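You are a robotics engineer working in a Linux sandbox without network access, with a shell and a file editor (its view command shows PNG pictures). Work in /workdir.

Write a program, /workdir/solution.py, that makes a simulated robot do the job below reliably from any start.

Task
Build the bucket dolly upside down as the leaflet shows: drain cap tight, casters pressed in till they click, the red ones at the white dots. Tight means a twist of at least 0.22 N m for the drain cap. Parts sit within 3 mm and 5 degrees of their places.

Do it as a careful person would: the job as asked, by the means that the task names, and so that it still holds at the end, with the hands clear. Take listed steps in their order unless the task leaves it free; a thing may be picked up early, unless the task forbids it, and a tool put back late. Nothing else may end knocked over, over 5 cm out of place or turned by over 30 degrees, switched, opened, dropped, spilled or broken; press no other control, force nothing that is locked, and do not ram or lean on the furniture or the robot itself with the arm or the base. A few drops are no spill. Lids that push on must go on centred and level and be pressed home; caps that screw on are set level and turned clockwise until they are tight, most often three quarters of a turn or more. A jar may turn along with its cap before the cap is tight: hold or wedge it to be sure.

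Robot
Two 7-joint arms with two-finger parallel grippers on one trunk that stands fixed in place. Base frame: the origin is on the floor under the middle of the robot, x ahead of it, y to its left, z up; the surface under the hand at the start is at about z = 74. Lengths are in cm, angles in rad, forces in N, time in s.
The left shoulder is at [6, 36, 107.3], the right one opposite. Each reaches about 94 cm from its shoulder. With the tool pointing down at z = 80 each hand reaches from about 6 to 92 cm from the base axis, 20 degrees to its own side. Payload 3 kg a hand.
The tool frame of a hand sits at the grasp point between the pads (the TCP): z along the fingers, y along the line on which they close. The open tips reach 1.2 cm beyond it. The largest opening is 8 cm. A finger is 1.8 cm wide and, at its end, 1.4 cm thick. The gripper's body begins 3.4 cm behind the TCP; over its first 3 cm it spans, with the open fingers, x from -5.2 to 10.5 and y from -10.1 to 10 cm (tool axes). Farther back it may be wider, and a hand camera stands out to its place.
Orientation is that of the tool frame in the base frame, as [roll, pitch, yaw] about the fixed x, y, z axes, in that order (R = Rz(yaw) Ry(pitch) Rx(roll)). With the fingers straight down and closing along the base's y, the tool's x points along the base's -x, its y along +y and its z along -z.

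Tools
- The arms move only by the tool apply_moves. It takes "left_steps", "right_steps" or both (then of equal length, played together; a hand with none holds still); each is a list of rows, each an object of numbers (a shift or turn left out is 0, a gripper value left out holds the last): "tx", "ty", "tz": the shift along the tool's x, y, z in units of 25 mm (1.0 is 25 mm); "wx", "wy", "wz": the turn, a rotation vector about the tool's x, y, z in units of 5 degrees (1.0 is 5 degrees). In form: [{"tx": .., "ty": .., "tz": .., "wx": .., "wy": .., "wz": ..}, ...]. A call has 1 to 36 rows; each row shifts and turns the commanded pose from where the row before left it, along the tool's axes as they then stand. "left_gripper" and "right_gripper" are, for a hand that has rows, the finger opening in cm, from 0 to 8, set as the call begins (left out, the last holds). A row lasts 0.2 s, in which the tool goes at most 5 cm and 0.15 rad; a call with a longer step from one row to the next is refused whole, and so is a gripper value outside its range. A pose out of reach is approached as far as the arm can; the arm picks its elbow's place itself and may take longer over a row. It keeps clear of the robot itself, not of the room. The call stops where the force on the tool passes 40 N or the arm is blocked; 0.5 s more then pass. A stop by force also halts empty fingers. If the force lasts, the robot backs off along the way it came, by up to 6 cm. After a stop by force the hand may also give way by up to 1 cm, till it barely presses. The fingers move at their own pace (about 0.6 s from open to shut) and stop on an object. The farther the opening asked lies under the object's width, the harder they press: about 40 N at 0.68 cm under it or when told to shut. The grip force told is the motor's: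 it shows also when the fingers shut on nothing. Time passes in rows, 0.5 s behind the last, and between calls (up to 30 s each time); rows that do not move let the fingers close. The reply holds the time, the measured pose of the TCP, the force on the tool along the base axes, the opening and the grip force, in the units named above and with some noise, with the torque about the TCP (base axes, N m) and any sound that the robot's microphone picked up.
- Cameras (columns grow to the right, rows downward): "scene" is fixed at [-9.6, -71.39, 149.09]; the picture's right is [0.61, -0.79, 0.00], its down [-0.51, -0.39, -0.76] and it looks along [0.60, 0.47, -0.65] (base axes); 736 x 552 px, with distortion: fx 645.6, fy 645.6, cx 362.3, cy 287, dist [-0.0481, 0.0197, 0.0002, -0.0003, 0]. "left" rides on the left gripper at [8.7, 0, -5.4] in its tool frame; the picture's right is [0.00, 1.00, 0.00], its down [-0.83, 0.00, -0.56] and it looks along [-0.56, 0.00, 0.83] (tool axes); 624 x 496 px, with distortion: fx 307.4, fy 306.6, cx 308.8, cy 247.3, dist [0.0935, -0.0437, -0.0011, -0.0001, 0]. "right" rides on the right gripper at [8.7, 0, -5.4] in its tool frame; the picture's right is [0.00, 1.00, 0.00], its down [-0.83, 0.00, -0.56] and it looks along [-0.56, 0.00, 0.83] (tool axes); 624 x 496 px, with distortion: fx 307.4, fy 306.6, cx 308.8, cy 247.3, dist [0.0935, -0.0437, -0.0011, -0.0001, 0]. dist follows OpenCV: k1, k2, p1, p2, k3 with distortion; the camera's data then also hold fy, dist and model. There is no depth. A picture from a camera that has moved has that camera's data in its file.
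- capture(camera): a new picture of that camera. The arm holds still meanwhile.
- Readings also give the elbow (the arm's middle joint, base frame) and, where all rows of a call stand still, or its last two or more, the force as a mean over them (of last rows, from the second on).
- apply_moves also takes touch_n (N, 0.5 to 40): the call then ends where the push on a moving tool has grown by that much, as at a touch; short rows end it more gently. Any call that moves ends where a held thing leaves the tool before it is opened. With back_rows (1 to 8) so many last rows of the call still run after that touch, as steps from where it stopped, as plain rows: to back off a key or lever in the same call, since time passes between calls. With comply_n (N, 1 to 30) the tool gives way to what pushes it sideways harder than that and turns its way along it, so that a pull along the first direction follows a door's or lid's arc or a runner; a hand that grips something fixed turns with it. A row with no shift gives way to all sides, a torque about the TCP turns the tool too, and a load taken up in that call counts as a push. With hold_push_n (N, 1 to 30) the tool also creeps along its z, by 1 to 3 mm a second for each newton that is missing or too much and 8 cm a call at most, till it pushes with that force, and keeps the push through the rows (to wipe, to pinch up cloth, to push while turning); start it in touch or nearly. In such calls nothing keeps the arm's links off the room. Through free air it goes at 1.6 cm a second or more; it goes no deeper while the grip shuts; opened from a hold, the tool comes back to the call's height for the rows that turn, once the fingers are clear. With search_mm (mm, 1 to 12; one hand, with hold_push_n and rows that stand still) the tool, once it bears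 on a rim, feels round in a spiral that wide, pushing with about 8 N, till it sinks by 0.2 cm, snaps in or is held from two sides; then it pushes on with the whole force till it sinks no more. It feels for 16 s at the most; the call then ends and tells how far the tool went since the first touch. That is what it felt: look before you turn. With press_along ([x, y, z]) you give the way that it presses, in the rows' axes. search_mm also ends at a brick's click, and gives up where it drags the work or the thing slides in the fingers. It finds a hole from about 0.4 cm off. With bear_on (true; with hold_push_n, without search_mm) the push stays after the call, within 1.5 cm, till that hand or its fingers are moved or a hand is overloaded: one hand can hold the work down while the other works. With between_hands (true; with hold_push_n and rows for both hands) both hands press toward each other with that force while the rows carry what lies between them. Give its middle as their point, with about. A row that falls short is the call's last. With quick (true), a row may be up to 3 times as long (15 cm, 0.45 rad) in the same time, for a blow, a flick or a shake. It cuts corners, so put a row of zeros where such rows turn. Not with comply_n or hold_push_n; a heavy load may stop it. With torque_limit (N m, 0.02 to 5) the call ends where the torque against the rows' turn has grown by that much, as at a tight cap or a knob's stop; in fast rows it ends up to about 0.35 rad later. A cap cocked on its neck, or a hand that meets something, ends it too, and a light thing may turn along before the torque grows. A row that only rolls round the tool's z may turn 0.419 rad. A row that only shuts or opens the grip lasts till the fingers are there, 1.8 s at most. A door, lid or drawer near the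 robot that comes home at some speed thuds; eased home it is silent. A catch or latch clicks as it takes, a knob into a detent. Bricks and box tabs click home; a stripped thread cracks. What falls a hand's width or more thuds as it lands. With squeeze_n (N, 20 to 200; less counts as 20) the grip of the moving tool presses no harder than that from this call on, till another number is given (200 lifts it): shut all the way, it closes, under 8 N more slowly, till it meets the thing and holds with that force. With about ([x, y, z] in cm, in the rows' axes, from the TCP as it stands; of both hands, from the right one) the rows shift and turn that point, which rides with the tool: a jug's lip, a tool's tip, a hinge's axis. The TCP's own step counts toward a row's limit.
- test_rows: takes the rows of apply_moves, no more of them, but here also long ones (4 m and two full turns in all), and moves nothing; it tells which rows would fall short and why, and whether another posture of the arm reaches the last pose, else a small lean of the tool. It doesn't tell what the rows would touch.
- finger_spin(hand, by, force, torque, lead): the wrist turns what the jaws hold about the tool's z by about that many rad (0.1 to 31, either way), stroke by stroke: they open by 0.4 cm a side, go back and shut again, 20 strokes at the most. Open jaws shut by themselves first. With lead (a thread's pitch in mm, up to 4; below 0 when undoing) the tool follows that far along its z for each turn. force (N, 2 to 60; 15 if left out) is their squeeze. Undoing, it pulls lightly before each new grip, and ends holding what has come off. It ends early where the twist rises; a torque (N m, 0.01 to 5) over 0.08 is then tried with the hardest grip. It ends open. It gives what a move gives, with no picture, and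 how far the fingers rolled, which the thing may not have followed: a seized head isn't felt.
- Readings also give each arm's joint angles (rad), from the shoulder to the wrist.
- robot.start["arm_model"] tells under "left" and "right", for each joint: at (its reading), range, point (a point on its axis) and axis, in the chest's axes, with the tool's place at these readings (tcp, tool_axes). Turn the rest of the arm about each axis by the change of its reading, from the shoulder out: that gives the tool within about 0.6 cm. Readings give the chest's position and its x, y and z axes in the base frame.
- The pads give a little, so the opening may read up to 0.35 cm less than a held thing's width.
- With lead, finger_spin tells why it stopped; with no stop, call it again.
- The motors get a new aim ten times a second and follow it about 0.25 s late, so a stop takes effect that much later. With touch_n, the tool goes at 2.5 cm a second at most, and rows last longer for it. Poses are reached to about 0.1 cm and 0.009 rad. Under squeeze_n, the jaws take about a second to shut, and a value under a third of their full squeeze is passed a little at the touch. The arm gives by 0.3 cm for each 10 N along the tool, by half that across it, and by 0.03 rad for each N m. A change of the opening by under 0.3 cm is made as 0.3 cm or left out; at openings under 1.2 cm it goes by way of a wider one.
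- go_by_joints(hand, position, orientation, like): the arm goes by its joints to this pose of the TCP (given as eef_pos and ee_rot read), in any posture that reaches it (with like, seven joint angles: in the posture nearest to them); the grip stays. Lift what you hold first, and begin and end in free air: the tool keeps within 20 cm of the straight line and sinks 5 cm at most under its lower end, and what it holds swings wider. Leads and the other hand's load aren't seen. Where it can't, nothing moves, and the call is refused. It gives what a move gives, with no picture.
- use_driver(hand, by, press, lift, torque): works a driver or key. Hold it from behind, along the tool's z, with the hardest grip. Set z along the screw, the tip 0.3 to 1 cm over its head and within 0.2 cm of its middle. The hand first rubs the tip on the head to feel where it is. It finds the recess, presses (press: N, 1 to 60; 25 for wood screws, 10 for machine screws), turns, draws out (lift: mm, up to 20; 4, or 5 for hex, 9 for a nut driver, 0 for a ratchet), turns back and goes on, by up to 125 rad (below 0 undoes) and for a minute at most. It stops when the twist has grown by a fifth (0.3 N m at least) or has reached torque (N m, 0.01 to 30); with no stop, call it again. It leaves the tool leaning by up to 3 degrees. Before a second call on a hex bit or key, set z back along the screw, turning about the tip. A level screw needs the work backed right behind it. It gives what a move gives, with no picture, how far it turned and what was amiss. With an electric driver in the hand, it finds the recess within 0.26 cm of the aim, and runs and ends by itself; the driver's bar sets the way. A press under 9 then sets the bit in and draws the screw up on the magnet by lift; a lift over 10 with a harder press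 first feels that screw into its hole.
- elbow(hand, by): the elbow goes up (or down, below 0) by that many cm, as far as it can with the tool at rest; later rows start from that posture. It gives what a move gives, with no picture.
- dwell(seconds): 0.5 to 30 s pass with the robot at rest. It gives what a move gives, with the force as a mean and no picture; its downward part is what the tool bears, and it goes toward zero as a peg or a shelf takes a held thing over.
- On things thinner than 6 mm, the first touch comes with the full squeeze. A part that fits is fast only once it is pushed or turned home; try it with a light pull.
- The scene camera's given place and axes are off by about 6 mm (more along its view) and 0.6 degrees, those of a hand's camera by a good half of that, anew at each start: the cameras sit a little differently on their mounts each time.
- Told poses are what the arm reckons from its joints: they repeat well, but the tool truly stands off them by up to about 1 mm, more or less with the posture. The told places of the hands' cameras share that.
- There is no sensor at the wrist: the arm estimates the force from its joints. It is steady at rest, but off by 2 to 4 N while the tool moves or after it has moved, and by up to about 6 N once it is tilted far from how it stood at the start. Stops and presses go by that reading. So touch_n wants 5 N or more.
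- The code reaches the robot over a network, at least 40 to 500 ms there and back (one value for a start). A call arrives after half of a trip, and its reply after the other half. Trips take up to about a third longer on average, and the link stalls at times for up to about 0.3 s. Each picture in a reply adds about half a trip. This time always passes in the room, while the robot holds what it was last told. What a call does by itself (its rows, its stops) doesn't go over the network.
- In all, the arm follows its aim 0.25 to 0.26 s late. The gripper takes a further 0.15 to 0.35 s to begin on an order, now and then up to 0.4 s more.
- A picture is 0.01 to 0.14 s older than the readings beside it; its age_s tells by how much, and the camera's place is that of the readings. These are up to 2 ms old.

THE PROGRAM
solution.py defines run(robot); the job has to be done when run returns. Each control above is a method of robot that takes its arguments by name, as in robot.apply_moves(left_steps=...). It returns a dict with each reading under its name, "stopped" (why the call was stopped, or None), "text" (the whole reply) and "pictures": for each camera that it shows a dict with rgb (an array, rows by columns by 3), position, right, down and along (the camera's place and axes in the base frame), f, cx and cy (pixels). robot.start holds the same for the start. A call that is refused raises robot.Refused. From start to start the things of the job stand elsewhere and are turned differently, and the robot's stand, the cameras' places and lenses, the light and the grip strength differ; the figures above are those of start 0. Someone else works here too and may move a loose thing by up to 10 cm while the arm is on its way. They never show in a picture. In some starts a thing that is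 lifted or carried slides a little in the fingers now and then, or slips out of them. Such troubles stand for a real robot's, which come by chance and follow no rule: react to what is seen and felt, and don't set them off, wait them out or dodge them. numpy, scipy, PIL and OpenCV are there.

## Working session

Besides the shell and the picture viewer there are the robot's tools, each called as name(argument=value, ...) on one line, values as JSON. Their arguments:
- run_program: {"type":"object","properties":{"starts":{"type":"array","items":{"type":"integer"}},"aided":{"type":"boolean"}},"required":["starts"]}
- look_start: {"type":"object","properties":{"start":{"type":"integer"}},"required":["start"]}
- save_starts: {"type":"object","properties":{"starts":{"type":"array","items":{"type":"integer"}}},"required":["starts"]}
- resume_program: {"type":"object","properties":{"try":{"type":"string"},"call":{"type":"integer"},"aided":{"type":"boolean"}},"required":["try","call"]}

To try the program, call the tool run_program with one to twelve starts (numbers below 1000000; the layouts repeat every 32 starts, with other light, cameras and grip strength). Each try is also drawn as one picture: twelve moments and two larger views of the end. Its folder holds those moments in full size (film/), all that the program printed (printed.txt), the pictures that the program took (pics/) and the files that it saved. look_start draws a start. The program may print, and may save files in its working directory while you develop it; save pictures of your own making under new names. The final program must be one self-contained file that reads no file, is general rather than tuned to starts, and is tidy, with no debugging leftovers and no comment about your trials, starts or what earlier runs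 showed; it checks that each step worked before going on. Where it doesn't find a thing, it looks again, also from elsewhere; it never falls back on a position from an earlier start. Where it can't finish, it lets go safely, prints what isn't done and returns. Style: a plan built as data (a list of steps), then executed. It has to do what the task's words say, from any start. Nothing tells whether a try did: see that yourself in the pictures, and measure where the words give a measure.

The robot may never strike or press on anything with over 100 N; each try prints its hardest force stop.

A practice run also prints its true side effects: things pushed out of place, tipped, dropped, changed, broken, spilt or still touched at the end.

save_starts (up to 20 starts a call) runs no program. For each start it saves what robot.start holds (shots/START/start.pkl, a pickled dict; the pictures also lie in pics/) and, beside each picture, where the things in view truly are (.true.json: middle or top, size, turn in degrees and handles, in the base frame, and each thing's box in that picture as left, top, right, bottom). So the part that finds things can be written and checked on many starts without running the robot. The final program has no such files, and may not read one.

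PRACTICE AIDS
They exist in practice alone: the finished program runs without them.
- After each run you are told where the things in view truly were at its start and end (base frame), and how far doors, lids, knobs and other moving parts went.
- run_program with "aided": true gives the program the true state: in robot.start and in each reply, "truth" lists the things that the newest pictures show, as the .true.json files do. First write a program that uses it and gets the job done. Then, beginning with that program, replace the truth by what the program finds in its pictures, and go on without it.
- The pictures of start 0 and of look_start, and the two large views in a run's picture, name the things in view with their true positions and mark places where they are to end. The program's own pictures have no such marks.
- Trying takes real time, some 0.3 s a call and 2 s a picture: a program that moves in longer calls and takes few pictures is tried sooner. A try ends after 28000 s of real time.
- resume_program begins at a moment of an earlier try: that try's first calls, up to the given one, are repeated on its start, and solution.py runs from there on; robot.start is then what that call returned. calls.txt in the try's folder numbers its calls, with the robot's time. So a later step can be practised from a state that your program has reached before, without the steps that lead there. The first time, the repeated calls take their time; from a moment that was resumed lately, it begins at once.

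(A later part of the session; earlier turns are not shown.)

```bash
cd /workdir && cat src/g_cell.py
```

```text
# ------------------------------------------------------------------ the work place

TABLE = 74.0
STOCK = {K_BUMPER: 5, K_GASKET: 1, K_CAP: 1, K_RED: 2, K_SLEEVE: 5, K_STRAINER: 1, K_GREY: 3}  # the plainest first
SIGHT = pose(CAMERA, turn(-CAMERA_LEAN * Y) @ turn(np.pi / 2 * Z))  # the camera in the tool's frame
STATIONS = {"left": ((42, 45), (66, 42), (66, 12), (42, 15)), "right": ((42, -20), (66, -20), (66, -52), (42, -52))}
SURVEY_HEIGHT = 37
PARKED = np.array([20, 58, 112])
CONFIRMED = 0.36  # the least rating of a thing seen from close by


def despun(kind, T, before):
    """A pose of a round thing, turned about its axis to lie nearest to an earlier one."""
    return pose(T[:3, 3], aligning(before[:3, 2], T[:3, 2]) @ before[:3, :3]) if kind in ROUND else T


def displacement(kind, a, b):
    return float(np.linalg.norm(apply(a, kind.model.points) - apply(b, kind.model.points), axis=1).max())


def surroundings(point, reach):
    return [(max(low, middle - reach), min(high, middle + reach)) for middle, (low, high) in zip(point, AREA)]


class Cell:
    """The robot, what it knows of the table, and how it gets about and looks."""

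    def __init__(self, robot):
        self.robot, self.readings, self.table = robot, robot.start, TABLE
        self.arms = [Arm(self, "left"), Arm(self, "right")]
        self.things, self.base = [], None
        self.lost = []  # things as they were last seen
        self.surveys = 0

    def call(self, name, **arguments):
        try:
            self.readings = {**self.readings, **getattr(self.robot, name)(**arguments)}
        except self.robot.Refused as refusal:
            raise Mishap(f"{name} was refused: {refusal}")
        return self.readings

    @property
    def loose(self):
        return [thing for thing in self.things if thing.kind in STOCK and not thing.home]

    def others(self, thing):
        return [other for other in self.things if other is not thing]

    def missing(self, kind):
        there = self.things + [arm.load for arm in self.arms if arm.load]
        return STOCK.get(kind, 1) - sum(thing.kind is kind for thing in there)

    def free_spots(self, relief, away, apart):
        """Well spread places on the bare table, the handiest first."""
        spots = lattice(((42, 85), (-52, 47)), 2.5, self.table).reshape(-1, 3)
        disc = np.vstack([around(24) * radius for radius in (0, 1.5, 3, 4)])
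        bare = relief.lifts(np.array([pose(spot) for spot in spots]), disc)[:, 3] < 0.01
        kept = []
        for spot in sorted(spots[bare & (np.linalg.norm(spots - away, axis=1) > apart)], key=lambda s: abs(s[1]) + 0.3 * s[0]):
            if len(kept) < 10 and all(np.linalg.norm(spot - other) > 9 for other in kept):
                kept.append(spot)
        return kept

    # -------------------------------------------------------------- getting about

    def clearance(self, arm, tools, opening, floor=0.0):
        """How far these tool poses have to rise for the hand and its load to be well clear, and over a floor."""
        relief = Relief(self.things, self.table)
        parts = [BODY, LINKS, TIPS] + ([apply(arm.inside, arm.load.kind.model.points)] if arm.load else [])
        lifts = np.max([relief.lifts(tools, points, opening)[:, 3] for points in parts], 0) + 1.2
        lowest = (tools[:, 2, :3] @ np.vstack([points[:, :3] for points in parts]).T).min(1) + tools[:, 2, 3]
        return np.maximum(lifts, self.table + floor - lowest)

    def travel(self, arm, goal, opening=None):
        """Goes up, across and down to a pose, no higher than is needed; the other arm makes way."""
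        for other in self.arms:
            if other is not arm:
                self.park(other)
        self.go(arm, goal, opening)

    def park(self, arm):
        goal = pose(PARKED * (1, arm.sign, 1), DOWN)
        if arm.miss(goal) > 3:
            self.go(arm, goal)

    def go(self, arm, goal, opening=None):
        for _ in range(2):
            start = arm.tool
            way = np.array([start] + arm.sweep(start, goal, 2.0))
            far = np.linalg.norm((goal - start)[:2, 3]) > 12
            level = (way[:, 2, 3] + self.clearance(arm, way, max(arm.opening, opening or 0), 7.0 * far)).max()
            first, last = (raised(T, max(0, level - T[2, 3])) for T in (start, goal))
            rise, descent = [first, first] if level > start[2, 3] else [], [last, goal] if level > goal[2, 3] else []
            stopped = arm.move(*rise, *arm.sweep(first, last), *descent, goal, opening=opening)
            if stopped:
                raise Mishap(f"the {arm.side} hand was stopped on its way: {stopped}")
            if arm.miss(goal) < 0.8 and np.linalg.norm(arm.tool[:3, :3] - goal[:3, :3]) < 0.08:
                return
        arm.failures.append((goal, np.inf))
        raise Mishap(f"the {arm.side} hand does not reach {goal[:3, 3].round()}")

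    # -------------------------------------------------------------- looking

    def outlooks(self, arm, tools, points, subject, opening):
        """Tool poses raised clear of everything, and how well the camera would show the points from each."""
        tools = raised(tools, self.clearance(arm, tools, opening).clip(0))
        cameras = tools @ SIGHT
        eyes = np.repeat(cameras[:, None, :3, 3], len(points), 1)
        p = (points - eyes) @ cameras[:, :3, :3]
        shown = (np.abs(p[..., 0]) < 0.9 * p[..., 2]) & (np.abs(p[..., 1]) < 0.7 * p[..., 2])
        in_hand = [(finger_model(opening, 0.3), pose())] + ([(arm.load.kind.model, arm.inside)] if arm.load else [])
        for model, T in in_hand:
            shown &= ~model.hides(apply(inverse(T) @ SIGHT, p.reshape(-1, 3)), apply(inverse(T), CAMERA)).reshape(shown.shape)
        for model, T in screens(self.others(subject), points.mean(0)):
            flat = apply(inverse(T), np.tile(points, (len(tools), 1)))
            shown &= ~model.hides(flat, apply(inverse(T), eyes.reshape(-1, 3))).reshape(shown.shape)
        sights = eyes[:, 0] - points.mean(0)
        merits = (shown.mean(1) + 0.05) ** 2 * unit(sights)[:, 2].clip(0, 0.8) * 16 / np.linalg.norm(sights, axis=1).clip(16)
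        merits *= unit(p.mean(1))[:, 2].clip(0, 0.95)
        return tools, merits / (1 + arm.strain(tools) + arm.charges(tools))

    def peer(self, arm, tool, points, subject=None, opening=None, count=1):
        """Views of some points from close over a tool pose, with the hand turned as it is there."""
        offsets = np.array([side + height * Z for side in np.vstack([0 * Z, 4 * around(8), 8 * around(8)]) for height in (6, 10)])
        tools, merits = self.outlooks(arm, np.array([shifted(tool, offset) for offset in offsets]), points, subject, opening or arm.opening)
        merits, views = merits * (1 - 0.012 * np.linalg.norm(offsets[:, :2], axis=1)), []
        for _ in range(count):
            chosen = tools[merits.argmax()]
            self.travel(arm, chosen, opening)
            views.append(arm.look())
            merits = merits * (0.1 + np.linalg.norm((tools - chosen)[:, :2, 3], axis=1).clip(0, 10))
        return views

    def circle(self, point, distance, count, subject=None, arms=None, size=2.0):
        """Views of a place from several sides, with the arm that has the best of them."""
        turns = np.concatenate([spins(12) @ turn(lean * Y) @ DOWN for lean in (0.25, 0, -0.3)])
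        tools = np.array([pose(point - R @ apply(SIGHT, distance * Z), R) for R in turns])
        points, choices = point + np.vstack([0 * Z, size * around(8)]), []
        for arm in arms or [arm for arm in self.arms if arm.load] or self.arms:
            raised_tools, merits = self.outlooks(arm, tools, points, subject, arm.opening if arm.load else 8)
            picks, worth = [], 0
            for _ in range(count):
                picks.append(raised_tools[merits.argmax()])
                worth += merits.max()
                merits = merits * np.linalg.norm(turns[:, :2, 1] - picks[-1][:2, 1], axis=1).clip(0, 1.5)
            choices.append((worth * (1.15 if arm.miss(pose(point)) < 35 else 1), arm, picks))
        _, arm, picks = max(choices, key=lambda choice: choice[0])
        picks.sort(key=lambda T: arm.posture(T)[2])
        if abs(arm.posture(picks[0])[2] - arm.posture(arm.tool)[2]) > abs(arm.posture(picks[-1])[2] - arm.posture(arm.tool)[2]):
            picks.reverse()
        return self.views_from(arm, picks)

    def views_from(self, arm, tools):
        """A view from each tool pose, or from as near to it as the arm reaches."""
        views = []
        for tool in tools:
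            tries = np.array([shifted(tool, back * unit((arm.shoulder - tool[:3, 3]) * (1, 1, 0))) for back in range(0, 16, 3)])
            for reached in tries[arm.strain(tries) < 2.5][:1]:
                self.travel(arm, reached, None if arm.load else 8)
                views.append(arm.look())
        return views

    def survey(self):
        """Views of the whole table, from other places each time."""
        shift, yaw = (((0, 0), 0), ((4, 7), 0.6), ((4, -7), -0.6))[self.surveys % 3]
        self.surveys += 1
        R = turn(yaw * Z) @ turn(0.25 * Y) @ DOWN
        return [view for arm in self.arms for view in self.views_from(arm, [
            pose(np.r_[np.add(station, shift), self.table + SURVEY_HEIGHT] - R @ CAMERA, R) for station in STATIONS[arm.side]])]

    # -------------------------------------------------------------- keeping track of things

    def find_floor(self, kind, views):
        """The base or a rack, wherever it is; None if these views do not show it."""
        known = [thing for thing in self.things if thing.kind is not kind and not thing.berth]
        others, found = [thing.solid for thing in known], []
        for spot in colour_spots(kind, views, [self.table + kind.anchor[2]], [t for t in known if t.kind in FLOORS], 1 + 2 * (kind is not K_BASE)):
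            T = search(kind, spot, views, [self.table], kind.usual, others).T
            if kind is K_BASE:
                poses = [min((T @ pose(R=R) for R in spins(5)), key=lambda T: greenness(apply(T, DOTS), views))]
            else:
                poses = [T @ pose(shift * X, R) for shift in (-5, 0, 5) for R in spins(2)]
            found += [rated(kind, fit(kind.model, raised(T, self.table - T[2, 3]), views, SEATED, (5, 3, 2), others), views, others) for T in poses]
        return max((thing for thing in found if thing.rating > DOUBTFUL), key=lambda thing: thing.rating, default=None)

    def find_leaflet(self, views):
        views = [view for view in views if abs(view.eye[1]) < 30]
        area = ((self.base.T[0, 3] + 22, self.base.T[0, 3] + 46), (-30, 30))
        poses = shape_spots(K_LEAFLET, views, K_LEAFLET.usual, lambda p: np.full(len(p), self.table), 5, area, 1.3)
        found = [rated(K_LEAFLET, fit(LEAFLET, T, views, SEATED, (8, 5, 3, 2)), views) for T in poses]
        return max((thing for thing in found if thing.rating > DOUBTFUL), key=lambda thing: thing.rating, default=None)

    def refit(self, floor, views):
        """Follows the base or a rack, which may have been pushed along, with all that is set into it."""
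        others = [thing.solid for thing in self.things if thing is not floor and thing.kind is not K_LEAFLET]
        others = [(model, T) for model, T in others if np.linalg.norm((T - floor.T)[:2, 3]) < 28]
        others += [(arm.load.kind.model, arm.held) for arm in self.arms if arm.load]
        found = rated(floor.kind, fit(floor.kind.model, floor.T, views, SEATED, (10, 6, 4, 3, 2, 1.5), others), views, others)
        if found.rating < SURE:
            found = refine(floor.kind, floor.T, views, (0.8, 0.8, 0.01, 1e-4, 1e-4, 0.1), others)
        if found.rating < CONFIRMED:
            found = self.find_floor(floor.kind, self.circle(floor.middle, 36, 4, floor, size=12))
        if not found:
            raise Mishap(f"the {floor.kind.name} is not to be seen")
        floor.T = found.T
        for thing in self.things:
            if thing.berth:
                thing.T = thing.berth.T

    def locate(self, thing, views):
        """Follows a loose thing in close views; tells whether it is still about where it was."""
        kind, others = thing.kind, screens(self.others(thing), thing.middle)
        level = kind not in CASTERS and thing.T[2, 2] > 0.99
        spread = (0.4, 0.4, 0.1, 1e-4, 1e-4, 0.2) if level else (0.35, 0.35, 0.25, 0.08, 0.08, 0.12)
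        found = refine(kind, thing.T, views, spread, others)
        if not thing.berth:
            found = rested(found, views, self.others(thing), self.table)
        if found.rating < CONFIRMED:
            self.lose(thing)
            return False
        thing.T, thing.rating = despun(kind, found.T, thing.T), found.rating
        return True

    def lose(self, thing):
        self.things = self.others(thing)
        self.lost.append(thing)

    def examine(self, thing):
        """A doubtful find as it turns out from close by, or None."""
        kind = thing.kind
        self.things.append(thing)
        try:
            views = self.circle(thing.middle, 20, 3, thing)
        finally:
            self.things.remove(thing)
        spot, others = apply(thing.T, kind.anchor), screens(self.things, thing.middle)
        floors = np.unique(floor_heights(spot + np.vstack([0 * Z, 2.5 * around(6)]), self.things, self.table))
        fits = [refine(kind, thing.T, views, (0.4, 0.4, 0.4, 0.12, 0.12, 0.2), others), search(kind, spot, views, floors, kind.upset, others)]
        found = max((rested(found, views, self.things, self.table) for found in fits), key=lambda found: found.rating)
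        return found if found.rating > CONFIRMED and not any(found.clashes(other) for other in self.things) else None

    def take_stock(self, kind, views, upset, area=AREA):
        """Adds the things of a kind that these views show and that are still missing."""
        if self.missing(kind):
            for thing in find_all(kind, views, self.things, self.table, self.missing(kind) + 2, upset, area):
                if self.missing(kind) and not any(thing.clashes(other) for other in self.things):
                    thing = thing if thing.rating > SURE else self.examine(thing)
                    self.things += [thing] if thing else []

    def seek(self, kinds):
        """Looks for missing things: around where they were last seen, then all over the table."""
        for thing in [thing for thing in self.lost if thing.kind in kinds]:
            self.lost.remove(thing)
            if self.missing(thing.kind):
                place = thing.middle * (1, 1, 0) + self.table * Z
                self.take_stock(thing.kind, self.circle(place, 32, 3, size=8), True, surroundings(place, 17))
        for _ in range(2):
            if any(self.missing(kind) for kind in kinds):
                views = self.survey()
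                for kind in kinds:
                    self.take_stock(kind, views, False)
                    self.take_stock(kind, views, True)


def greenness(points, views):
    return np.mean(np.concatenate([sample(view.stuff("green"), view.pixels(points[view.shows(points)])) for view in views] + [[1]]))
```

```bash
cd /workdir && cat src/h_skills.py
```

```text
# ------------------------------------------------------------------ taking and setting down

ENTRY = 3.4  # a thing comes in this far over its berth
SQUEEZES = {K_STRAINER: 25}
# A thing that comes down to this height over its seat has found its way in.
ENTERED = {K_STRAINER: 0.9, K_SLEEVE: 1.1, K_CAP: 1.2, K_GASKET: 2.8, K_BUMPER: 2.3, K_RED: 1.0, K_GREY: 1.0}


def marks(thing):
    """A few points of a thing, by which to judge a view of it."""
    return thing.points[::len(thing.points) // 24]


def way_out(tool):
    """The steepest direction along the pads' faces."""
    return unit(Z - tool[2, 1] * tool[:3, 1])


def feel(arm, goal, step, force=7, slack=0.3):
    """Creeps to a pose. A touch ends that if it comes within the slack of the pose, or twice at one place."""
    for _ in range(3):
        before = arm.tool
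        if not arm.move(goal, step=step, touch_n=force) or arm.miss(before) < 0.3 or arm.miss(goal) < slack:
            return


def sighted(cell, move):
    """Looks at a thing from over its grasp; tells whether it lies as the move takes it to."""
    arm, thing = move.arm, move.thing
    views = cell.peer(arm, thing.T @ move.grasp, marks(thing), thing, move.wide, 1 + (thing.kind in CASTERS or thing.T[2, 2] < 0.99))
    if thing.berth:
        cell.refit(cell.base, views)
    before = thing.T
    return cell.locate(thing, views) and displacement(thing.kind, before, thing.T) < 0.4


def take(cell, move):
    arm, thing = move.arm, move.thing
    tool = thing.T @ move.grasp
    depth = Relief([thing], cell.table).lift(tool, TIPS, 1.6, move.wide) + 0.5
    entry = shifted(tool, way_out(tool) * np.clip(depth, 1.5, 4.5))
    cell.travel(arm, entry, move.wide)
    arm.settle(entry, 0.1)
    feel(arm, tool, 0.3, 8)
    if arm.miss(tool) > 0.35:
        arm.failures.append((tool, 3))
        raise Mishap(f"the fingers met something on their way to a {thing.kind.name}")
    arm.settle(tool, 0.12)
    off = (inverse(arm.tool) @ tool)[:3, 3]
    arm.grip(0, SQUEEZES.get(thing.kind, 200))
    if not (-0.45 if move.exact else -0.4 * move.width) < arm.opening - move.width < 0.3:
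        arm.failures.append((tool, 1.5))
        arm.grip(move.wide)
        raise Mishap(f"the grasp of a {thing.kind.name} failed")
    cell.things.remove(thing)
    arm.load, arm.inside = thing, shifted(inverse(move.grasp), off * (1, 0, 1))


def lift(arm):
    """Draws the load gently out of its place."""
    way = arm.held[:3, 2] if arm.held[2, 2] > 0.95 else Z
    arm.load.berth = None
    stopped = arm.move(shifted(arm.tool, 3 * way), step=0.4, touch_n=20)
    if stopped:
        raise Mishap(f"a {arm.load.kind.name} did not come away: {stopped}")


def regard_load(arm, views):
    """Sees how the load sits between the fingers: as it was taken, unless it has plainly slid."""
    kind, axes = arm.load.kind, arm.tool[:3, :3]
    found = rated(kind, fit(kind.model, arm.held, views, (0.02,) * 3 + (0.002,) * 3, (6, 4, 3, 2), axes=axes), views)
    slid = refine(kind, arm.held, views, (0.15, 0.03, 0.3, 0.01, 0.1, 0.01), axes=axes)
    if slid.rating > found.rating + 0.15:
        found = slid
    if found.rating < DOUBTFUL:
        raise Mishap(f"a {kind.name} does not sit in the fingers as it should")
    arm.inside = inverse(arm.tool) @ despun(kind, found.T, arm.held)


def aim(cell, move):
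    """Looks at the berth and at the load from over the berth; gives the tool's pose with the load in place."""
    arm, berth = move.arm, move.berth
    wanted = move.goal @ inverse(move.grasp)
    if berth.host:
        views = cell.peer(arm, berth.T @ wanted @ inverse(arm.inside), berth.T[:3, 3] + 3 * Z + 1.7 * around(12))
        regard_load(arm, views)
        cell.refit(berth.host, views)
    return berth.T @ wanted @ inverse(arm.inside)


def enter(cell, move):
    """Carries the load to its berth and lowers it till it stands there."""
    arm, kind = move.arm, move.thing.kind
    lift(arm)
    for _ in range(3):
        goal = aim(cell, move)
        cell.travel(arm, raised(goal, ENTRY))
        arm.settle(raised(goal, ENTRY))
        beyond, slack = (0.15, ENTERED[kind]) if move.berth.host else (0.6, 1.2)
        feel(arm, raised(goal, -beyond), 0.15, slack=slack + beyond)
        entered = goal[2, 3] + slack
        if arm.tool[2, 3] > entered and move.berth.host and kind not in RINGS:
            arm.play([{}] * 2, hold_push_n=8, search_mm=4, press_along=list(-arm.tool[2, :3]))
            ease(arm)
        if arm.opening < 0.25:
            raise Mishap(f"a {kind.name} slipped out of the fingers")
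        if arm.tool[2, 3] < entered:
            return
        arm.move(raised(arm.tool, 2), step=0.5)
    arm.failures.append((goal, 3))
    raise Mishap(f"a {kind.name} does not go into its place")


def ease(arm):
    """Takes the push off the tool."""
    for _ in range(4):
        if arm.force[2] < 4:
            break
        arm.move(raised(arm.tool, 0.04 * arm.force[2]), step=0.3)


def let_go(cell, arm, opening):
    thing, thing.T = arm.load, arm.held
    cell.things.append(thing)
    arm.load = None
    arm.grip(opening)
    arm.move(shifted(arm.tool, 3.5 * way_out(arm.tool)), step=0.8)


def set_down(cell, move):
    """Takes the load to a rest on the way."""
    enter(cell, move)
    ease(move.arm)
    let_go(cell, move.arm, move.wide)
    thing = move.thing
    thing.T = despun(thing.kind, move.berth.T, thing.T)
    cell.locate(thing, cell.peer(move.arm, move.berth.T @ move.goal, marks(thing), thing))


def make_safe(cell):
    """Empties the hands: a load goes onto the nearest free place, and one that is gone is noted as lost."""
    for arm in cell.arms:
        if arm.load and arm.opening < 0.25:
            arm.load.T, arm.load.berth = arm.held, None
            cell.lost.append(arm.load)
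            arm.load = None
        elif arm.load and arm.load.berth:
            ease(arm)
            let_go(cell, arm, arm.opening + 1.3)
        elif arm.load:
            put_away(cell, arm)


def put_away(cell, arm):
    relief, opening = Relief(cell.things, cell.table), arm.opening
    reach = apply(pose(R=arm.tool[:3, :3]) @ arm.inside, arm.load.kind.model.points)
    drop = max(-reach[:, 2].min(), relief.lift(pose(R=arm.tool[:3, :3]), TIPS, 0.2, opening + 1.3) - cell.table + 0.2)
    tools = np.array([pose(spot + drop * Z, R @ arm.tool[:3, :3]) for spot in cell.free_spots(relief, np.zeros(3), 0) for R in spins(8)])
    widths = np.full(len(tools), opening)
    costs = stance_costs(arm, tools, widths, widths + 1.3, relief, 3.0) + 0.03 * np.linalg.norm((tools - arm.tool)[:, :3, 3], axis=1)
    goal = tools[costs.argmin()]
    cell.travel(arm, raised(goal, ENTRY))
    feel(arm, raised(goal, -1), 0.2)
    let_go(cell, arm, opening + 1.3)


# ------------------------------------------------------------------ mounting

def seated(cell, arm, thing, seat):
    """Looks whether a thing that was let go lies level in its seat, and notes it there."""
    kind = thing.kind
    thing.berth = Berth(inverse(cell.base.T) @ pose(seat.T[:3, 3], aligning(thing.T[:3, 2], Z) @ thing.T[:3, :3]), cell.base)
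    thing.T = thing.berth.T
    views = cell.peer(arm, raised(arm.tool, -3), marks(thing), thing)
    cell.refit(cell.base, views)
    others = screens(cell.others(thing), thing.middle)
    found = rated(kind, fit(kind.model, thing.T, views, (0.025, 0.025, 0.03, 1e-4, 1e-4, 0.1), (5, 3, 2), others), views, others)
    return found.rating > CONFIRMED and np.linalg.norm((found.T - thing.T)[:3, 3]) < 0.2


def tamp(cell, arm, thing, opening):
    """Presses a thing into its seat with the fingertips; tells whether they came down far enough."""
    top = thing.points[:, 2].max() + 1.15
    tools = np.array([pose(np.r_[thing.T[:2, 3], top], R @ DOWN) for R in spins(24)])
    widths = np.full(len(tools), opening)
    costs = stance_costs(arm, raised(tools, 0.15), widths, widths, Relief(cell.others(thing), cell.table), 3.0)
    goal = tools[np.argmin(costs + 0.2 * np.linalg.norm(tools[:, :3, :3] - arm.tool[:3, :3], axis=(1, 2)))]
    cell.travel(arm, raised(goal, ENTRY + 0.5), opening)
    arm.settle(raised(goal, ENTRY + 0.5))
    feel(arm, raised(goal, -0.5), 0.15, 10, 0.7)
    height = arm.tool[2, 3] - top
    arm.move(raised(arm.tool, ENTRY), step=0.8)
    return -0.35 < height < 0.2


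def drop_in(cell, move, tamping):
    """Mounts a thing that only has to lie in or around its seat."""
    arm, thing = move.arm, move.thing
    enter(cell, move)
    arm.move(raised(arm.tool, 0.1))
    let_go(cell, arm, move.wide)
    if seated(cell, arm, thing, move.berth) or tamp(cell, arm, thing, tamping) or seated(cell, arm, thing, move.berth):
        return True
    thing.berth = None
    cell.lose(thing)
    return False


TIGHT = 0.22  # N m


def free_turn(arm, way):
    """How far the wrist can roll the tool about its z, this way round, in rad."""
    angles = np.arange(1, 60) * 0.1
    strains = arm.strain(np.array([arm.tool @ pose(R=R) for R in turn(way * angles[:, None] * Z)]))
    return 0.1 * np.argmax(np.r_[strains, np.inf] > arm.strain(arm.tool) + 1)


def run_down(arm):
    """One stroke clockwise; tells whether a rising torque ended it."""
    rows = [{"wz": 1.0}] * min(36, int(np.degrees(free_turn(arm, 1) - 0.5) / 5))
    return bool(arm.play(rows, hold_push_n=15, torque_limit=0.35))


def tighten(arm):
    """Turns on in small steps under a firm push; tells whether the twist came up to what is asked."""
    arm.play([{}], hold_push_n=22)
    torques = []
    while len(torques) < (10 if max(torques, default=0) > TIGHT else 6) and max(torques, default=0) < TIGHT + 0.3:
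        arm.play([{"wz": 0.4}, {}])
        torques.append(arm.torque)
    arm.play([{"wz": -0.2}])
    return max(torques) > TIGHT + 0.17


def regrip(arm, opening):
    """Takes the cap anew, with the wrist wound back."""
    ease(arm)
    here = arm.tool
    arm.grip(opening)
    back = min(free_turn(arm, -1), 3.7)
    arm.play([{"wz": -np.degrees(back) / 5 / 10}] * 10 + [{}] * 2)
    arm.settle(pose(here[:3, 3], here[:3, :3] @ turn(-back * Z)), 0.1)
    arm.grip(0)


def screw_on(cell, move):
    """Sets the cap on and turns it till it is tight; the push on it keeps the base from turning along."""
    arm, thing = move.arm, move.thing
    if not thing.berth:
        enter(cell, move)
    thing.berth = Berth(inverse(cell.base.T) @ arm.held, cell.base)
    tight = False
    for _ in range(12):
        if free_turn(arm, 1) < 2.0:
            regrip(arm, move.wide)
        tight = run_down(arm) and tighten(arm)
        if tight:
            break
    ease(arm)
    let_go(cell, arm, move.wide)
    return seated(cell, arm, thing, move.berth) and tight


def press_in(cell, move):
    """Sets a caster in, turns it as the leaflet shows and presses it till it clicks."""
    arm, thing, seat = move.arm, move.thing, move.berth
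    if not thing.berth:
        enter(cell, move)
        thing.berth = Berth(inverse(cell.base.T) @ arm.held, cell.base)
        if not move.straight or angle_between(arm.held[:3, 0], seat.T[:3, 0]) > 0.2:
            ease(arm)
            let_go(cell, arm, move.wide)
            return False
    else:
        regard_load(arm, [arm.look()])
        foot = np.r_[seat.T[:2, 3], arm.held[2, 3] + 0.15]
        way = arm.sweep(arm.tool, pose(foot, seat.T[:3, :3]) @ inverse(arm.inside))
        arm.move(*(shifted(T, foot - (T @ arm.inside)[:3, 3]) for T in way), step=1.0, touch_n=15)
        feel(arm, seat.T @ inverse(arm.inside), 0.1)
    clicked = False
    for step in (0.05,) * 8 + (0.25,):
        arm.move(raised(arm.tool, -5 * step), step=step)
        clicked = any(sound in cell.readings["text"] for sound in ("snap", "click"))
        if clicked:
            break
    ease(arm)
    let_go(cell, arm, move.wide)
    return seated(cell, arm, thing, seat) and clicked


# ------------------------------------------------------------------ the job

@dataclass
class Step:
    task: str
    kind: Kind
    seat: np.ndarray  # in the base's frame
    mount: object  # given the cell and a move whose thing is in the hand, it tells whether that is home


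TRAILING = turn(-np.pi / 2 * Z)  # the way the leaflet shows the casters turned
PLAN = [
    Step("strainer into the drain", K_STRAINER, pose(3.95 * Z), partial(drop_in, tamping=0)),
    Step("gasket over the drain", K_GASKET, pose(PLATE * Z), partial(drop_in, tamping=3.5)),
    Step("drain cap screwed tight", K_CAP, pose(4.25 * Z), screw_on),
    *(Step(f"bumper over socket {k + 1}", K_BUMPER, pose(SOCKETS[k] + PLATE * Z), partial(drop_in, tamping=3.8)) for k in range(5)),
    *(Step(f"sleeve into socket {k + 1}", K_SLEEVE, pose(SOCKETS[k] + 3.95 * Z), partial(drop_in, tamping=0)) for k in range(5)),
    *(Step(f"red caster into socket {k + 1}", K_RED, pose(SOCKETS[k] + 4.55 * Z, TRAILING), press_in) for k in BRAKED),
    *(Step(f"grey caster into socket {k + 1}", K_GREY, pose(SOCKETS[k] + 4.55 * Z, TRAILING), press_in)
      for k in range(5) if k not in BRAKED),
]
TRIES = 14  # moves and mishaps that one step may take


def get_bearings(cell):
    """Finds the base, tunes the cameras on it and finds everything else."""
    views = cell.survey()
    cell.things, cell.base = [], cell.find_floor(K_BASE, views)
    if not cell.base:
        raise Mishap("the base is not to be seen")
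    cell.things = [thing for thing in (cell.base, cell.find_leaflet(views)) if thing]
    for arm in cell.arms:
        for distance in (30, 22):
            views += cell.circle(cell.base.T[:3, 3] + PLATE * Z, distance, 3, cell.base, [arm], 9)
        own = [view for view in views if view.hand == arm.side]
        own = [view for view in own if view.shows(cell.base.points).mean() > 0.4]
        poses = [refine(K_BASE, cell.base.T, [view], (0.5, 0.5, 0.01, 1e-4, 1e-4, 0.02)).T for view in own]
        cell.base.T, arm.correction = calibrate(BASE, poses, own, arm.correction)
        if min(support(BASE, cell.base.T, [view]) for view in own) < CONFIRMED:
            raise Mishap("the base did not stay where it was")
    cell.things = [thing for thing in (cell.base, cell.find_leaflet(views)) if thing]
    for kind in (K_CASTER_RACK, K_SLEEVE_RACK):
        cell.things += filter(None, [cell.find_floor(kind, views[:8])])
    if len(cell.things) < 4:
        raise Mishap("a rack or the leaflet is not to be seen")
    for kind in STOCK:
        cell.take_stock(kind, views[:8] + views[8::3], False)
    cell.seek(list(STOCK))


def choose(cell, kind, seat):
    """The next move toward getting a thing of this kind into a seat."""
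    things = [thing for thing in cell.loose if thing.kind is kind]
    for thing in things:
        if thing.berth and np.linalg.norm((thing.T - seat.T)[:2, 3]) < 1:
            return Planner(cell, thing).direct(seat, straight=kind not in RINGS)
    planners = [Planner(cell, thing) for thing in things]
    move = min((planner.direct(seat) for planner in planners), key=lambda move: move.cost)
    if move.cost > HANDLING * (1 + (kind in CASTERS)):
        move = min((planner.roundabout(seat) for planner in planners), key=lambda move: move.cost)
    if move.cost < np.inf:
        return move
    places = np.array([seat.T[:3, 3]] + [thing.middle for thing in things])
    for other in sorted(cell.loose, key=lambda other: np.linalg.norm(places - other.middle, axis=1).min()):
        if np.linalg.norm(places - other.middle, axis=1).min() < 14:
            move = Planner(cell, other).roundabout(next_seat(cell, other.kind), 10)
            if move.cost < np.inf:
                return move
    raise Mishap(f"there is no way to take a {kind.name}")


def next_seat(cell, kind):
    done = sum(thing.home and thing.kind is kind for thing in cell.things)
    return Berth([step.seat for step in PLAN if step.kind is kind][done], cell.base)


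def lay_out(cell):
    """Moves things that the mounted parts would shut in to free places, while they can still be taken."""
    for _ in range(TRIES):
        foreseen = [Thing(step.kind, cell.base.T @ step.seat) for step in PLAN]
        for thing in cell.loose:
            earlier = foreseen[:max(i for i, step in enumerate(PLAN) if step.kind is thing.kind)]
            later = Planner(cell, thing, [other for other in earlier if other.kind is not thing.kind or thing.kind is K_GREY])
            if later.take.min() > Planner(cell, thing).take.min() + HANDLING:
                move = Planner(cell, thing).roundabout(next_seat(cell, thing.kind), 6)
                if move.cost < np.inf:
                    break
        else:
            return
        if sighted(cell, move):
            take(cell, move)
            set_down(cell, move)
        cell.seek([thing.kind])


def carry_out(cell, step):
    seat = Berth(step.seat, cell.base)
    for _ in range(TRIES):
        if not any(thing.kind is step.kind for thing in cell.loose) or cell.lost:
            cell.seek(list(dict.fromkeys([step.kind] + [thing.kind for thing in cell.lost])))
        if not any(thing.kind is step.kind for thing in cell.loose):
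            raise Mishap(f"no {step.kind.name} is to be seen")
        move = choose(cell, step.kind, seat)
        if sighted(cell, move):
            take(cell, move)
            if move.berth is not seat:
                set_down(cell, move)
            elif step.mount(cell, move):
                move.thing.home = True
                return
    raise Mishap("it does not go home")


def persist(cell, tries, action, *arguments):
    """Does something, anew after each mishap; tells whether it came to its end."""
    for _ in range(tries):
        try:
            make_safe(cell)
            action(cell, *arguments)
            return True
        except Mishap as mishap:
            print(f"Mishap: {mishap}.")
    return False


def withdraw(cell):
    for arm in cell.arms:
        cell.park(arm)


def run(robot):
    cell, undone = Cell(robot), list(PLAN)
    if persist(cell, 3, get_bearings):
        persist(cell, 3, lay_out)
        while undone and persist(cell, 7, carry_out, undone[0]):
            undone.pop(0)
    persist(cell, 3, withdraw)
    print("Not done: " + "; ".join(step.task for step in undone) if undone else "The dolly is built.")
```

```bash
cd /workdir && cat tmp/ed.py tmp/mock.py tmp/v.sh tmp/lk.py tmp/find.py; ls runs | tail; cat dev.py | head -60
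```

```text
def sub(f,*pairs):
    f=f if '/' in f else [g for g in __import__('glob').glob('/workdir/src/*.py') if g.split('/')[-1].startswith(f)][0]
    s=open(f).read()
    for a,b in zip(pairs[::2],pairs[1::2]):
        assert s.count(a)==1,(s.count(a),a)
        s=s.replace(a,b)
    open(f,'w').write(s)
def redef(f,name,text):
    """replace a top-level def or a method by name"""
    import re
    f=[g for g in __import__('glob').glob('/workdir/src/*.py') if g.split('/')[-1].startswith(f)][0]
    L=open(f).read().split('\n')
    idx=[i for i,l in enumerate(L) if re.match(rf'\s*def {name}\(',l)]
    assert len(idx)==1,(name,idx)
    i=idx[0];ind=len(L[i])-len(L[i].lstrip());j=i+1
    while j<len(L) and (not L[j].strip() or len(L[j])-len(L[j].lstrip())>ind): j+=1
    while not L[j-1].strip(): j-=1
    new=text.strip('\n').split('\n') if text.strip() else []
    if not new:
        while j<len(L) and not L[j].strip(): j+=1
    L[i:j]=new
    open(f,'w').write('\n'.join(L))
# smoke test without pictures: kinematic robot, things from tmp/known, vision stubbed
import sys; sys.path.insert(0,'.'); sys.path.insert(0,'tmp')
import dev; from dev import *
from f import KINDS
class R:
    class Refused(Exception): pass
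    def __init__(s):
        s.T={'left':pose((68,5,105),DOWN),'right':pose((43,-53,109),DOWN)};s.w={'left':8,'right':8};s.start=s.rd();s.n=0;s.pic=pickle.load(open('runs/005_start0/shots.pkl','rb'))[0]['pic']
    def rd(s,stop=None):
        d={'stopped':stop,'text':'heard: snap'}
        for h in s.T: d.update({h+'_eef_pos':s.T[h][:3,3].tolist(),h+'_ee_rot':Rotation.from_matrix(s.T[h][:3,:3]).as_euler('xyz').tolist(),h+'_gripper_width':s.w[h],h+'_ft_force':[0,0,0],h+'_moment':[0,0,.6]})
        return d
    def apply_moves(s,**k):
        s.n+=1
        for h in s.T:
            for r in k.get(h+'_steps',[]):
                t=np.array([r.get(a,0) for a in('tx','ty','tz')])*2.5;w=np.radians([r.get(a,0)*5 for a in('wx','wy','wz')])
                assert np.linalg.norm(t)<=5 and (np.linalg.norm(w)<=.15 or abs(w[2])<=.419 and not w[:2].any() and not t.any()),(t,w)
                s.T[h]=s.T[h]@pose(t,turn(w))
            if h+'_gripper' in k: s.w[h]=k[h+'_gripper'] or W[0]
        return s.rd('torque' if 'torque_limit' in k else None)
    def capture(s,camera):
        C=s.T[camera]@SIGHT;s.n+=1
        return {**s.rd(),'pictures':{camera:{**s.pic,'position':C[:3,3],'right':C[:3,0],'down':C[:3,1],'along':C[:3,2]}}}
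W=[1]
_t=dev.take
def tk(c,m): W[0]=m.width;_t(c,m)
dev.take=tk
dev.refine=lambda kind,T,*a,**k:Thing(kind,T,1);dev.rested=lambda t,*a:t;dev.rated=lambda k,T,*a:Thing(k,T,1);dev.fit=lambda m,T,*a,**k:T
for i in sys.argv[1:]:
    r=R()
    def gb(c):
        c.survey();c.things=[Thing(KINDS[n],T,q) for n,T,q in pickle.load(open(f'tmp/known{i}.pkl','rb'))];c.base=c.things[0]
        c.circle(c.base.middle,30,3,c.base,c.arms[:1],9)
    dev.get_bearings=gb;t0=time.time();dev.run(r);print(i,r.n,time.time()-t0)
#!/bin/bash
# v.sh RUN from to [grep-v pattern] : compact log
awk -v a=$2 -v b=$3 '$1>=a && $1<=b' /workdir/runs/$1/log.txt | grep -v " look \| refine = base${4:+\|$4}" | sed -e "s/'[a-z]*_gripper'/g/; s/'//g; s/np.float64//g; s/, /,/g; s/  */ /g; s/squeeze_n: 200,//; s/ hand)/)/; s/out of reach,approached as far as the arm can/OOR/" | cut -c1-${W:-200}
import sys; sys.path.insert(0,'/workdir')
from dev import *
KINDS={k.name:k for k in FLOORS+(K_LEAFLET,)+tuple(STOCK)}
def rundir(r): return sorted(glob.glob(f'/workdir/runs/{r}*' if '_' not in str(r) else f'/workdir/runs/{r}'))[-1]
_c={}
def looks(r):
    if r not in _c: _c[r]={l['n']:l for l in pickle.load(open(rundir(r)+'/looks.pkl','rb'))}
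    return _c[r]
def LV(r,n,corr=None):
    l=looks(r)[n];F=sorted(glob.glob(rundir(r)+'/pics/*.json'),key=lambda f:int(f.split('/')[-1].split('_')[0]));F=[f for f in F if 'true' not in f];f=F[len(F)-len(looks(r))+list(looks(r)).index(n)][:-5]
    p=json.load(open(f+'.json'));p['rgb']=cv2.imread(f+'.png')[:,:,::-1]
    v=View(p,l['hand'],l['tool'],l['opening'],l['correction'] if corr is None else corr,74.,l['neutral']);v.n=n
    v.things=[Thing(KINDS[k],T,home=h) for k,T,h in l['things']];v.truth=l['truth']
    v.load=Thing(KINDS[l['load'][0]],l['tool']@l['load'][1]) if l['load'] else None
    return v
def lab(im,t): cv2.putText(im,str(t),(4,16),0,.55,(0,255,255),2); return im
if __name__=='__main__':
    # lk.py RUN n[:kind|load|x,y,z][:halfcm] ...
    r=sys.argv[1];ims=[]
    for a in sys.argv[2:]:
        a=a.split(':');v=LV(r,int(a[0]));what=a[1] if len(a)>1 else ''
        items=[t.solid for t in v.things+([v.load] if v.load else []) if t.kind is not K_LEAFLET]
        if a[-1]=='n': items=[];a=a[:-1]
        if not what: im=cv2.resize(draw(v,items,s=1),(400,400*496//624));im=np.vstack([im,np.zeros((400-im.shape[0],400,3),np.uint8)])
        else:
            c=v.load.middle if what=='load' else np.array(eval(what),float) if ',' in what else min([t for t in v.things if t.kind.name.startswith(what)],key=lambda t:np.linalg.norm(t.middle-v.tool[:3,3])).middle
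            h=v.scale(c)*(float(a[2]) if len(a)>2 else 4);im=cv2.resize(draw(v,items,c,h,200/h),(400,400))
        ims.append(lab(im,a[0]))
    cv2.imwrite('/workdir/tmp/a.png',grid(ims,min(4,len(ims))))
import sys; sys.path.insert(0,'.')
from dev import *
NAMES={'bumper':'rubber bumper','sleeve':'caster sleeve','strainer':'drain strainer','gasket':'drain gasket','drain cap':'drain cap','grey caster':'plain caster','red caster':'braked caster'}
for i in map(int,sys.argv[1:]):
    S=pickle.load(open(f'runs/005_start{i}/shots.pkl','rb'));V=[mkview(s) for s in S];TT=alltruth(S)
    known=[];t0=time.time()
    b=search(K_BASE,colour_spots(K_BASE,V,[77.5],[],1)[0],V,[74],K_BASE.usual)
    T=max((b.T@pose(R=R) for R in spins(5)),key=lambda T:support(BASE,T,V));T[2,3]=74
    for h in('left','right'): T2,C=calibrate(BASE,T,[v for v in V if v.hand==h],np.eye(4))
    known=[Thing(K_BASE,T2)]
    for kind in FLOORS[1:]:
        c=[search(kind,s,V,[74],kind.usual,[k.solid for k in known]) for s in colour_spots(kind,V,[74+kind.anchor[2]],known,1 if kind is K_CASTER_RACK else 3)]
        b=max(c,key=lambda t:t.rating);b=max((rated(kind,fit(kind.model,b.T@pose(d*X),V,SEATED,(5,3,2),[k.solid for k in known]),V,[k.solid for k in known]) for d in (-10,-5,0,5,10)),key=lambda t:t.rating);known.append(b)
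        if abs(turn_vector(b.T[:3,:3])[2])>1.57: b.T=b.T@pose(R=turn(np.pi*Z))
    t1=time.time()
    VV=[v for v in V if abs(v.eye[1])<30]
    b=max((rated(K_LEAFLET,fit(LEAFLET,L,VV,SEATED,(8,5,3,2)),VV) for L in shape_spots(K_LEAFLET,VV,K_LEAFLET.usual,lambda p:74+0*p[:,0],5,((T[0,3]+22,T[0,3]+46),(-30,30)),1.3)),key=lambda t:t.rating);known.append(b)
    print(i,T2[:2,3],[((k.T-T2)[:3,3].round(1).tolist(),round(k.rating,2)) for k in known[1:]],round(t1-t0),round(time.time()-t1))
    for kind,n in((K_BUMPER,5),(K_GASKET,1),(K_CAP,1),(K_RED,2),(K_SLEEVE,5),(K_STRAINER,1),(K_GREY,3)):
        t0=time.time();F=find_all(kind,V,known,74.,n+1);nx=F[n:];F=F[:n];known+=F
        tr=[t for t in TT if t['name']==NAMES[kind.name]]
        cen=lambda f:apply(f.T,[1.55 if kind is K_RED else 1.25,0,4.45]) if kind in(K_RED,K_GREY) else f.middle
        e=[min([np.linalg.norm(cen(f)-t['centre']) for f in F]+[99]) for t in tr]
        bad=max(e+[0])>.8 or len(F)<n
        if bad or kind in (K_SLEEVE,K_STRAINER,K_GREY): print('  ',kind.name,np.array([f.rating for f in F+nx]),'%.1f'%max(e+[0]),'BAD' if bad else '','%ds'%(time.time()-t0),end=';')
    print()
    pickle.dump([(k.kind.name,k.T,k.rating) for k in known],open(f'tmp/known{i}.pkl','wb'))
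010_start0
011_start0
012_start0
013_start0
014_start0
015_start0
016_start0
017_start0
017_start1
017_start2
import sys,pickle,glob,json,time
SRC=sorted(glob.glob('/workdir/src/*.py'))
for _f in SRC: exec(compile(open(_f).read(),_f,'exec'))
np.set_printoptions(precision=2,suppress=True,linewidth=160)
def grid(ims,cols):
    ims=list(ims)
    while len(ims)%cols: ims.append(np.zeros_like(ims[0]))
    return np.vstack([np.hstack(ims[i:i+cols]) for i in range(0,len(ims),cols)])
def rd_pose(r,h): return pose(r[h+'_eef_pos'],Rotation.from_euler('xyz',r[h+'_ee_rot']).as_matrix())
def mkview(s,corr=None):
    h=s['hand']; return View(s['pic'],h,rd_pose(s['read'],h),s['read'][h+'_gripper_width'],np.eye(4) if corr is None else corr[h],74.0)
def draw(view,items,centre=None,half=80,s=2,masked=False):
    im=view.rgb[:,:,::-1].astype(np.uint8).copy()
    if masked: im[view.clear==0]=im[view.clear==0]//2+np.array([100,0,0],np.uint8)
    if centre is None:
        M=np.array([[-s,0,s*(im.shape[1]-1)],[0,-s,s*(im.shape[0]-1)]],float);size=(int(im.shape[1]*s),int(im.shape[0]*s))
    else:
        u,v=view.pixels(centre);M=np.array([[-s,0,s*(u+half)],[0,-s,s*(v+half)]]);size=(int(2*half*s),)*2
    im=cv2.warpAffine(im,M,size,flags=cv2.INTER_CUBIC)
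    for k,(m,T) in enumerate(items):
        p,_,w=m.outline(apply(inverse(T),view.eye))
        for q in view.pixels(apply(T,p))@M[:,:2].T+M[:,2]:
            if np.abs(q).max()<1e4: cv2.circle(im,tuple(np.round(q*8).astype(int)),6,(255,0,255),-1,cv2.LINE_AA,3)
    return im
def fitdims(make,dims,free,obs,reach=2,iters=3,lam=2.0):
    """obs: list of (T,view). Gauss-Newton on dims through nearest model point displacement."""
    from scipy.spatial import cKDTree
    for it in range(iters):
        m=make(**dims); rows=[];o=[];w=[]
        alt=[make(**{**dims,k:dims[k]+0.004}) for k in free]
        for T,v in obs:
            P,off,sl,W=edge_offsets(m,T,v,reach)
            if not len(P): continue
            cols=[]
            for a in alt:
                Q=apply(T,a.outline(apply(inverse(T),v.eye))[0]); d,i=cKDTree(Q).query(P)
                cols.append(np.where(d<0.012,np.sum((Q[i]-P)*sl,1)/0.004,0))
            rows.append(np.array(cols).T);o.append(off);w.append(W)
        rows,o,w=map(np.concatenate,(rows,o,w))
        st=solve_edges(rows,o,w,reach,np.full(len(free),lam),np.zeros(len(free)))
        for k,s in zip(free,st): dims[k]=round(float(dims[k]+s),3)
    return dims,np.sqrt(np.sum(w*robust(o,2)*o**2)/np.sum(w*robust(o,2)))
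def topview(v,x0,x1,y0,y1,z,s,ticks=5):
    Xg,Yg=np.meshgrid(np.arange(x1,x0,-1/s),np.arange(y1,y0,-1/s),indexing='ij')
    im=sample(v.rgb,v.pixels(np.stack([Xg,Yg,0*Xg+z],-1)))[:,:,::-1].astype(np.uint8).copy()
    for x in range(int(np.ceil(x0/ticks))*ticks,int(x1),ticks): k=int((x1-x)*s);cv2.line(im,(0,k),(8,k),(0,0,255));cv2.putText(im,str(x),(10,k+4),0,.35,(0,0,255))
    for y in range(int(np.ceil(y0/ticks))*ticks,int(y1),ticks): k=int((y1-y)*s);cv2.line(im,(k,0),(k,8),(0,0,255));cv2.putText(im,str(y),(k-8,20),0,.35,(0,0,255))
    return im
MODELS={'rubber bumper':BUMPER,'caster sleeve':SLEEVE,'drain strainer':STRAINER,'drain gasket':GASKET,'drain cap':CAP,'plain caster':GREY_CASTER,'braked caster':RED_CASTER}
def alltruth(S):
    D={}
    for s in S:
        for t in s.get('truth') or []: D[(t['name'],tuple(t['centre']))]=t
    return list(D.values())
```

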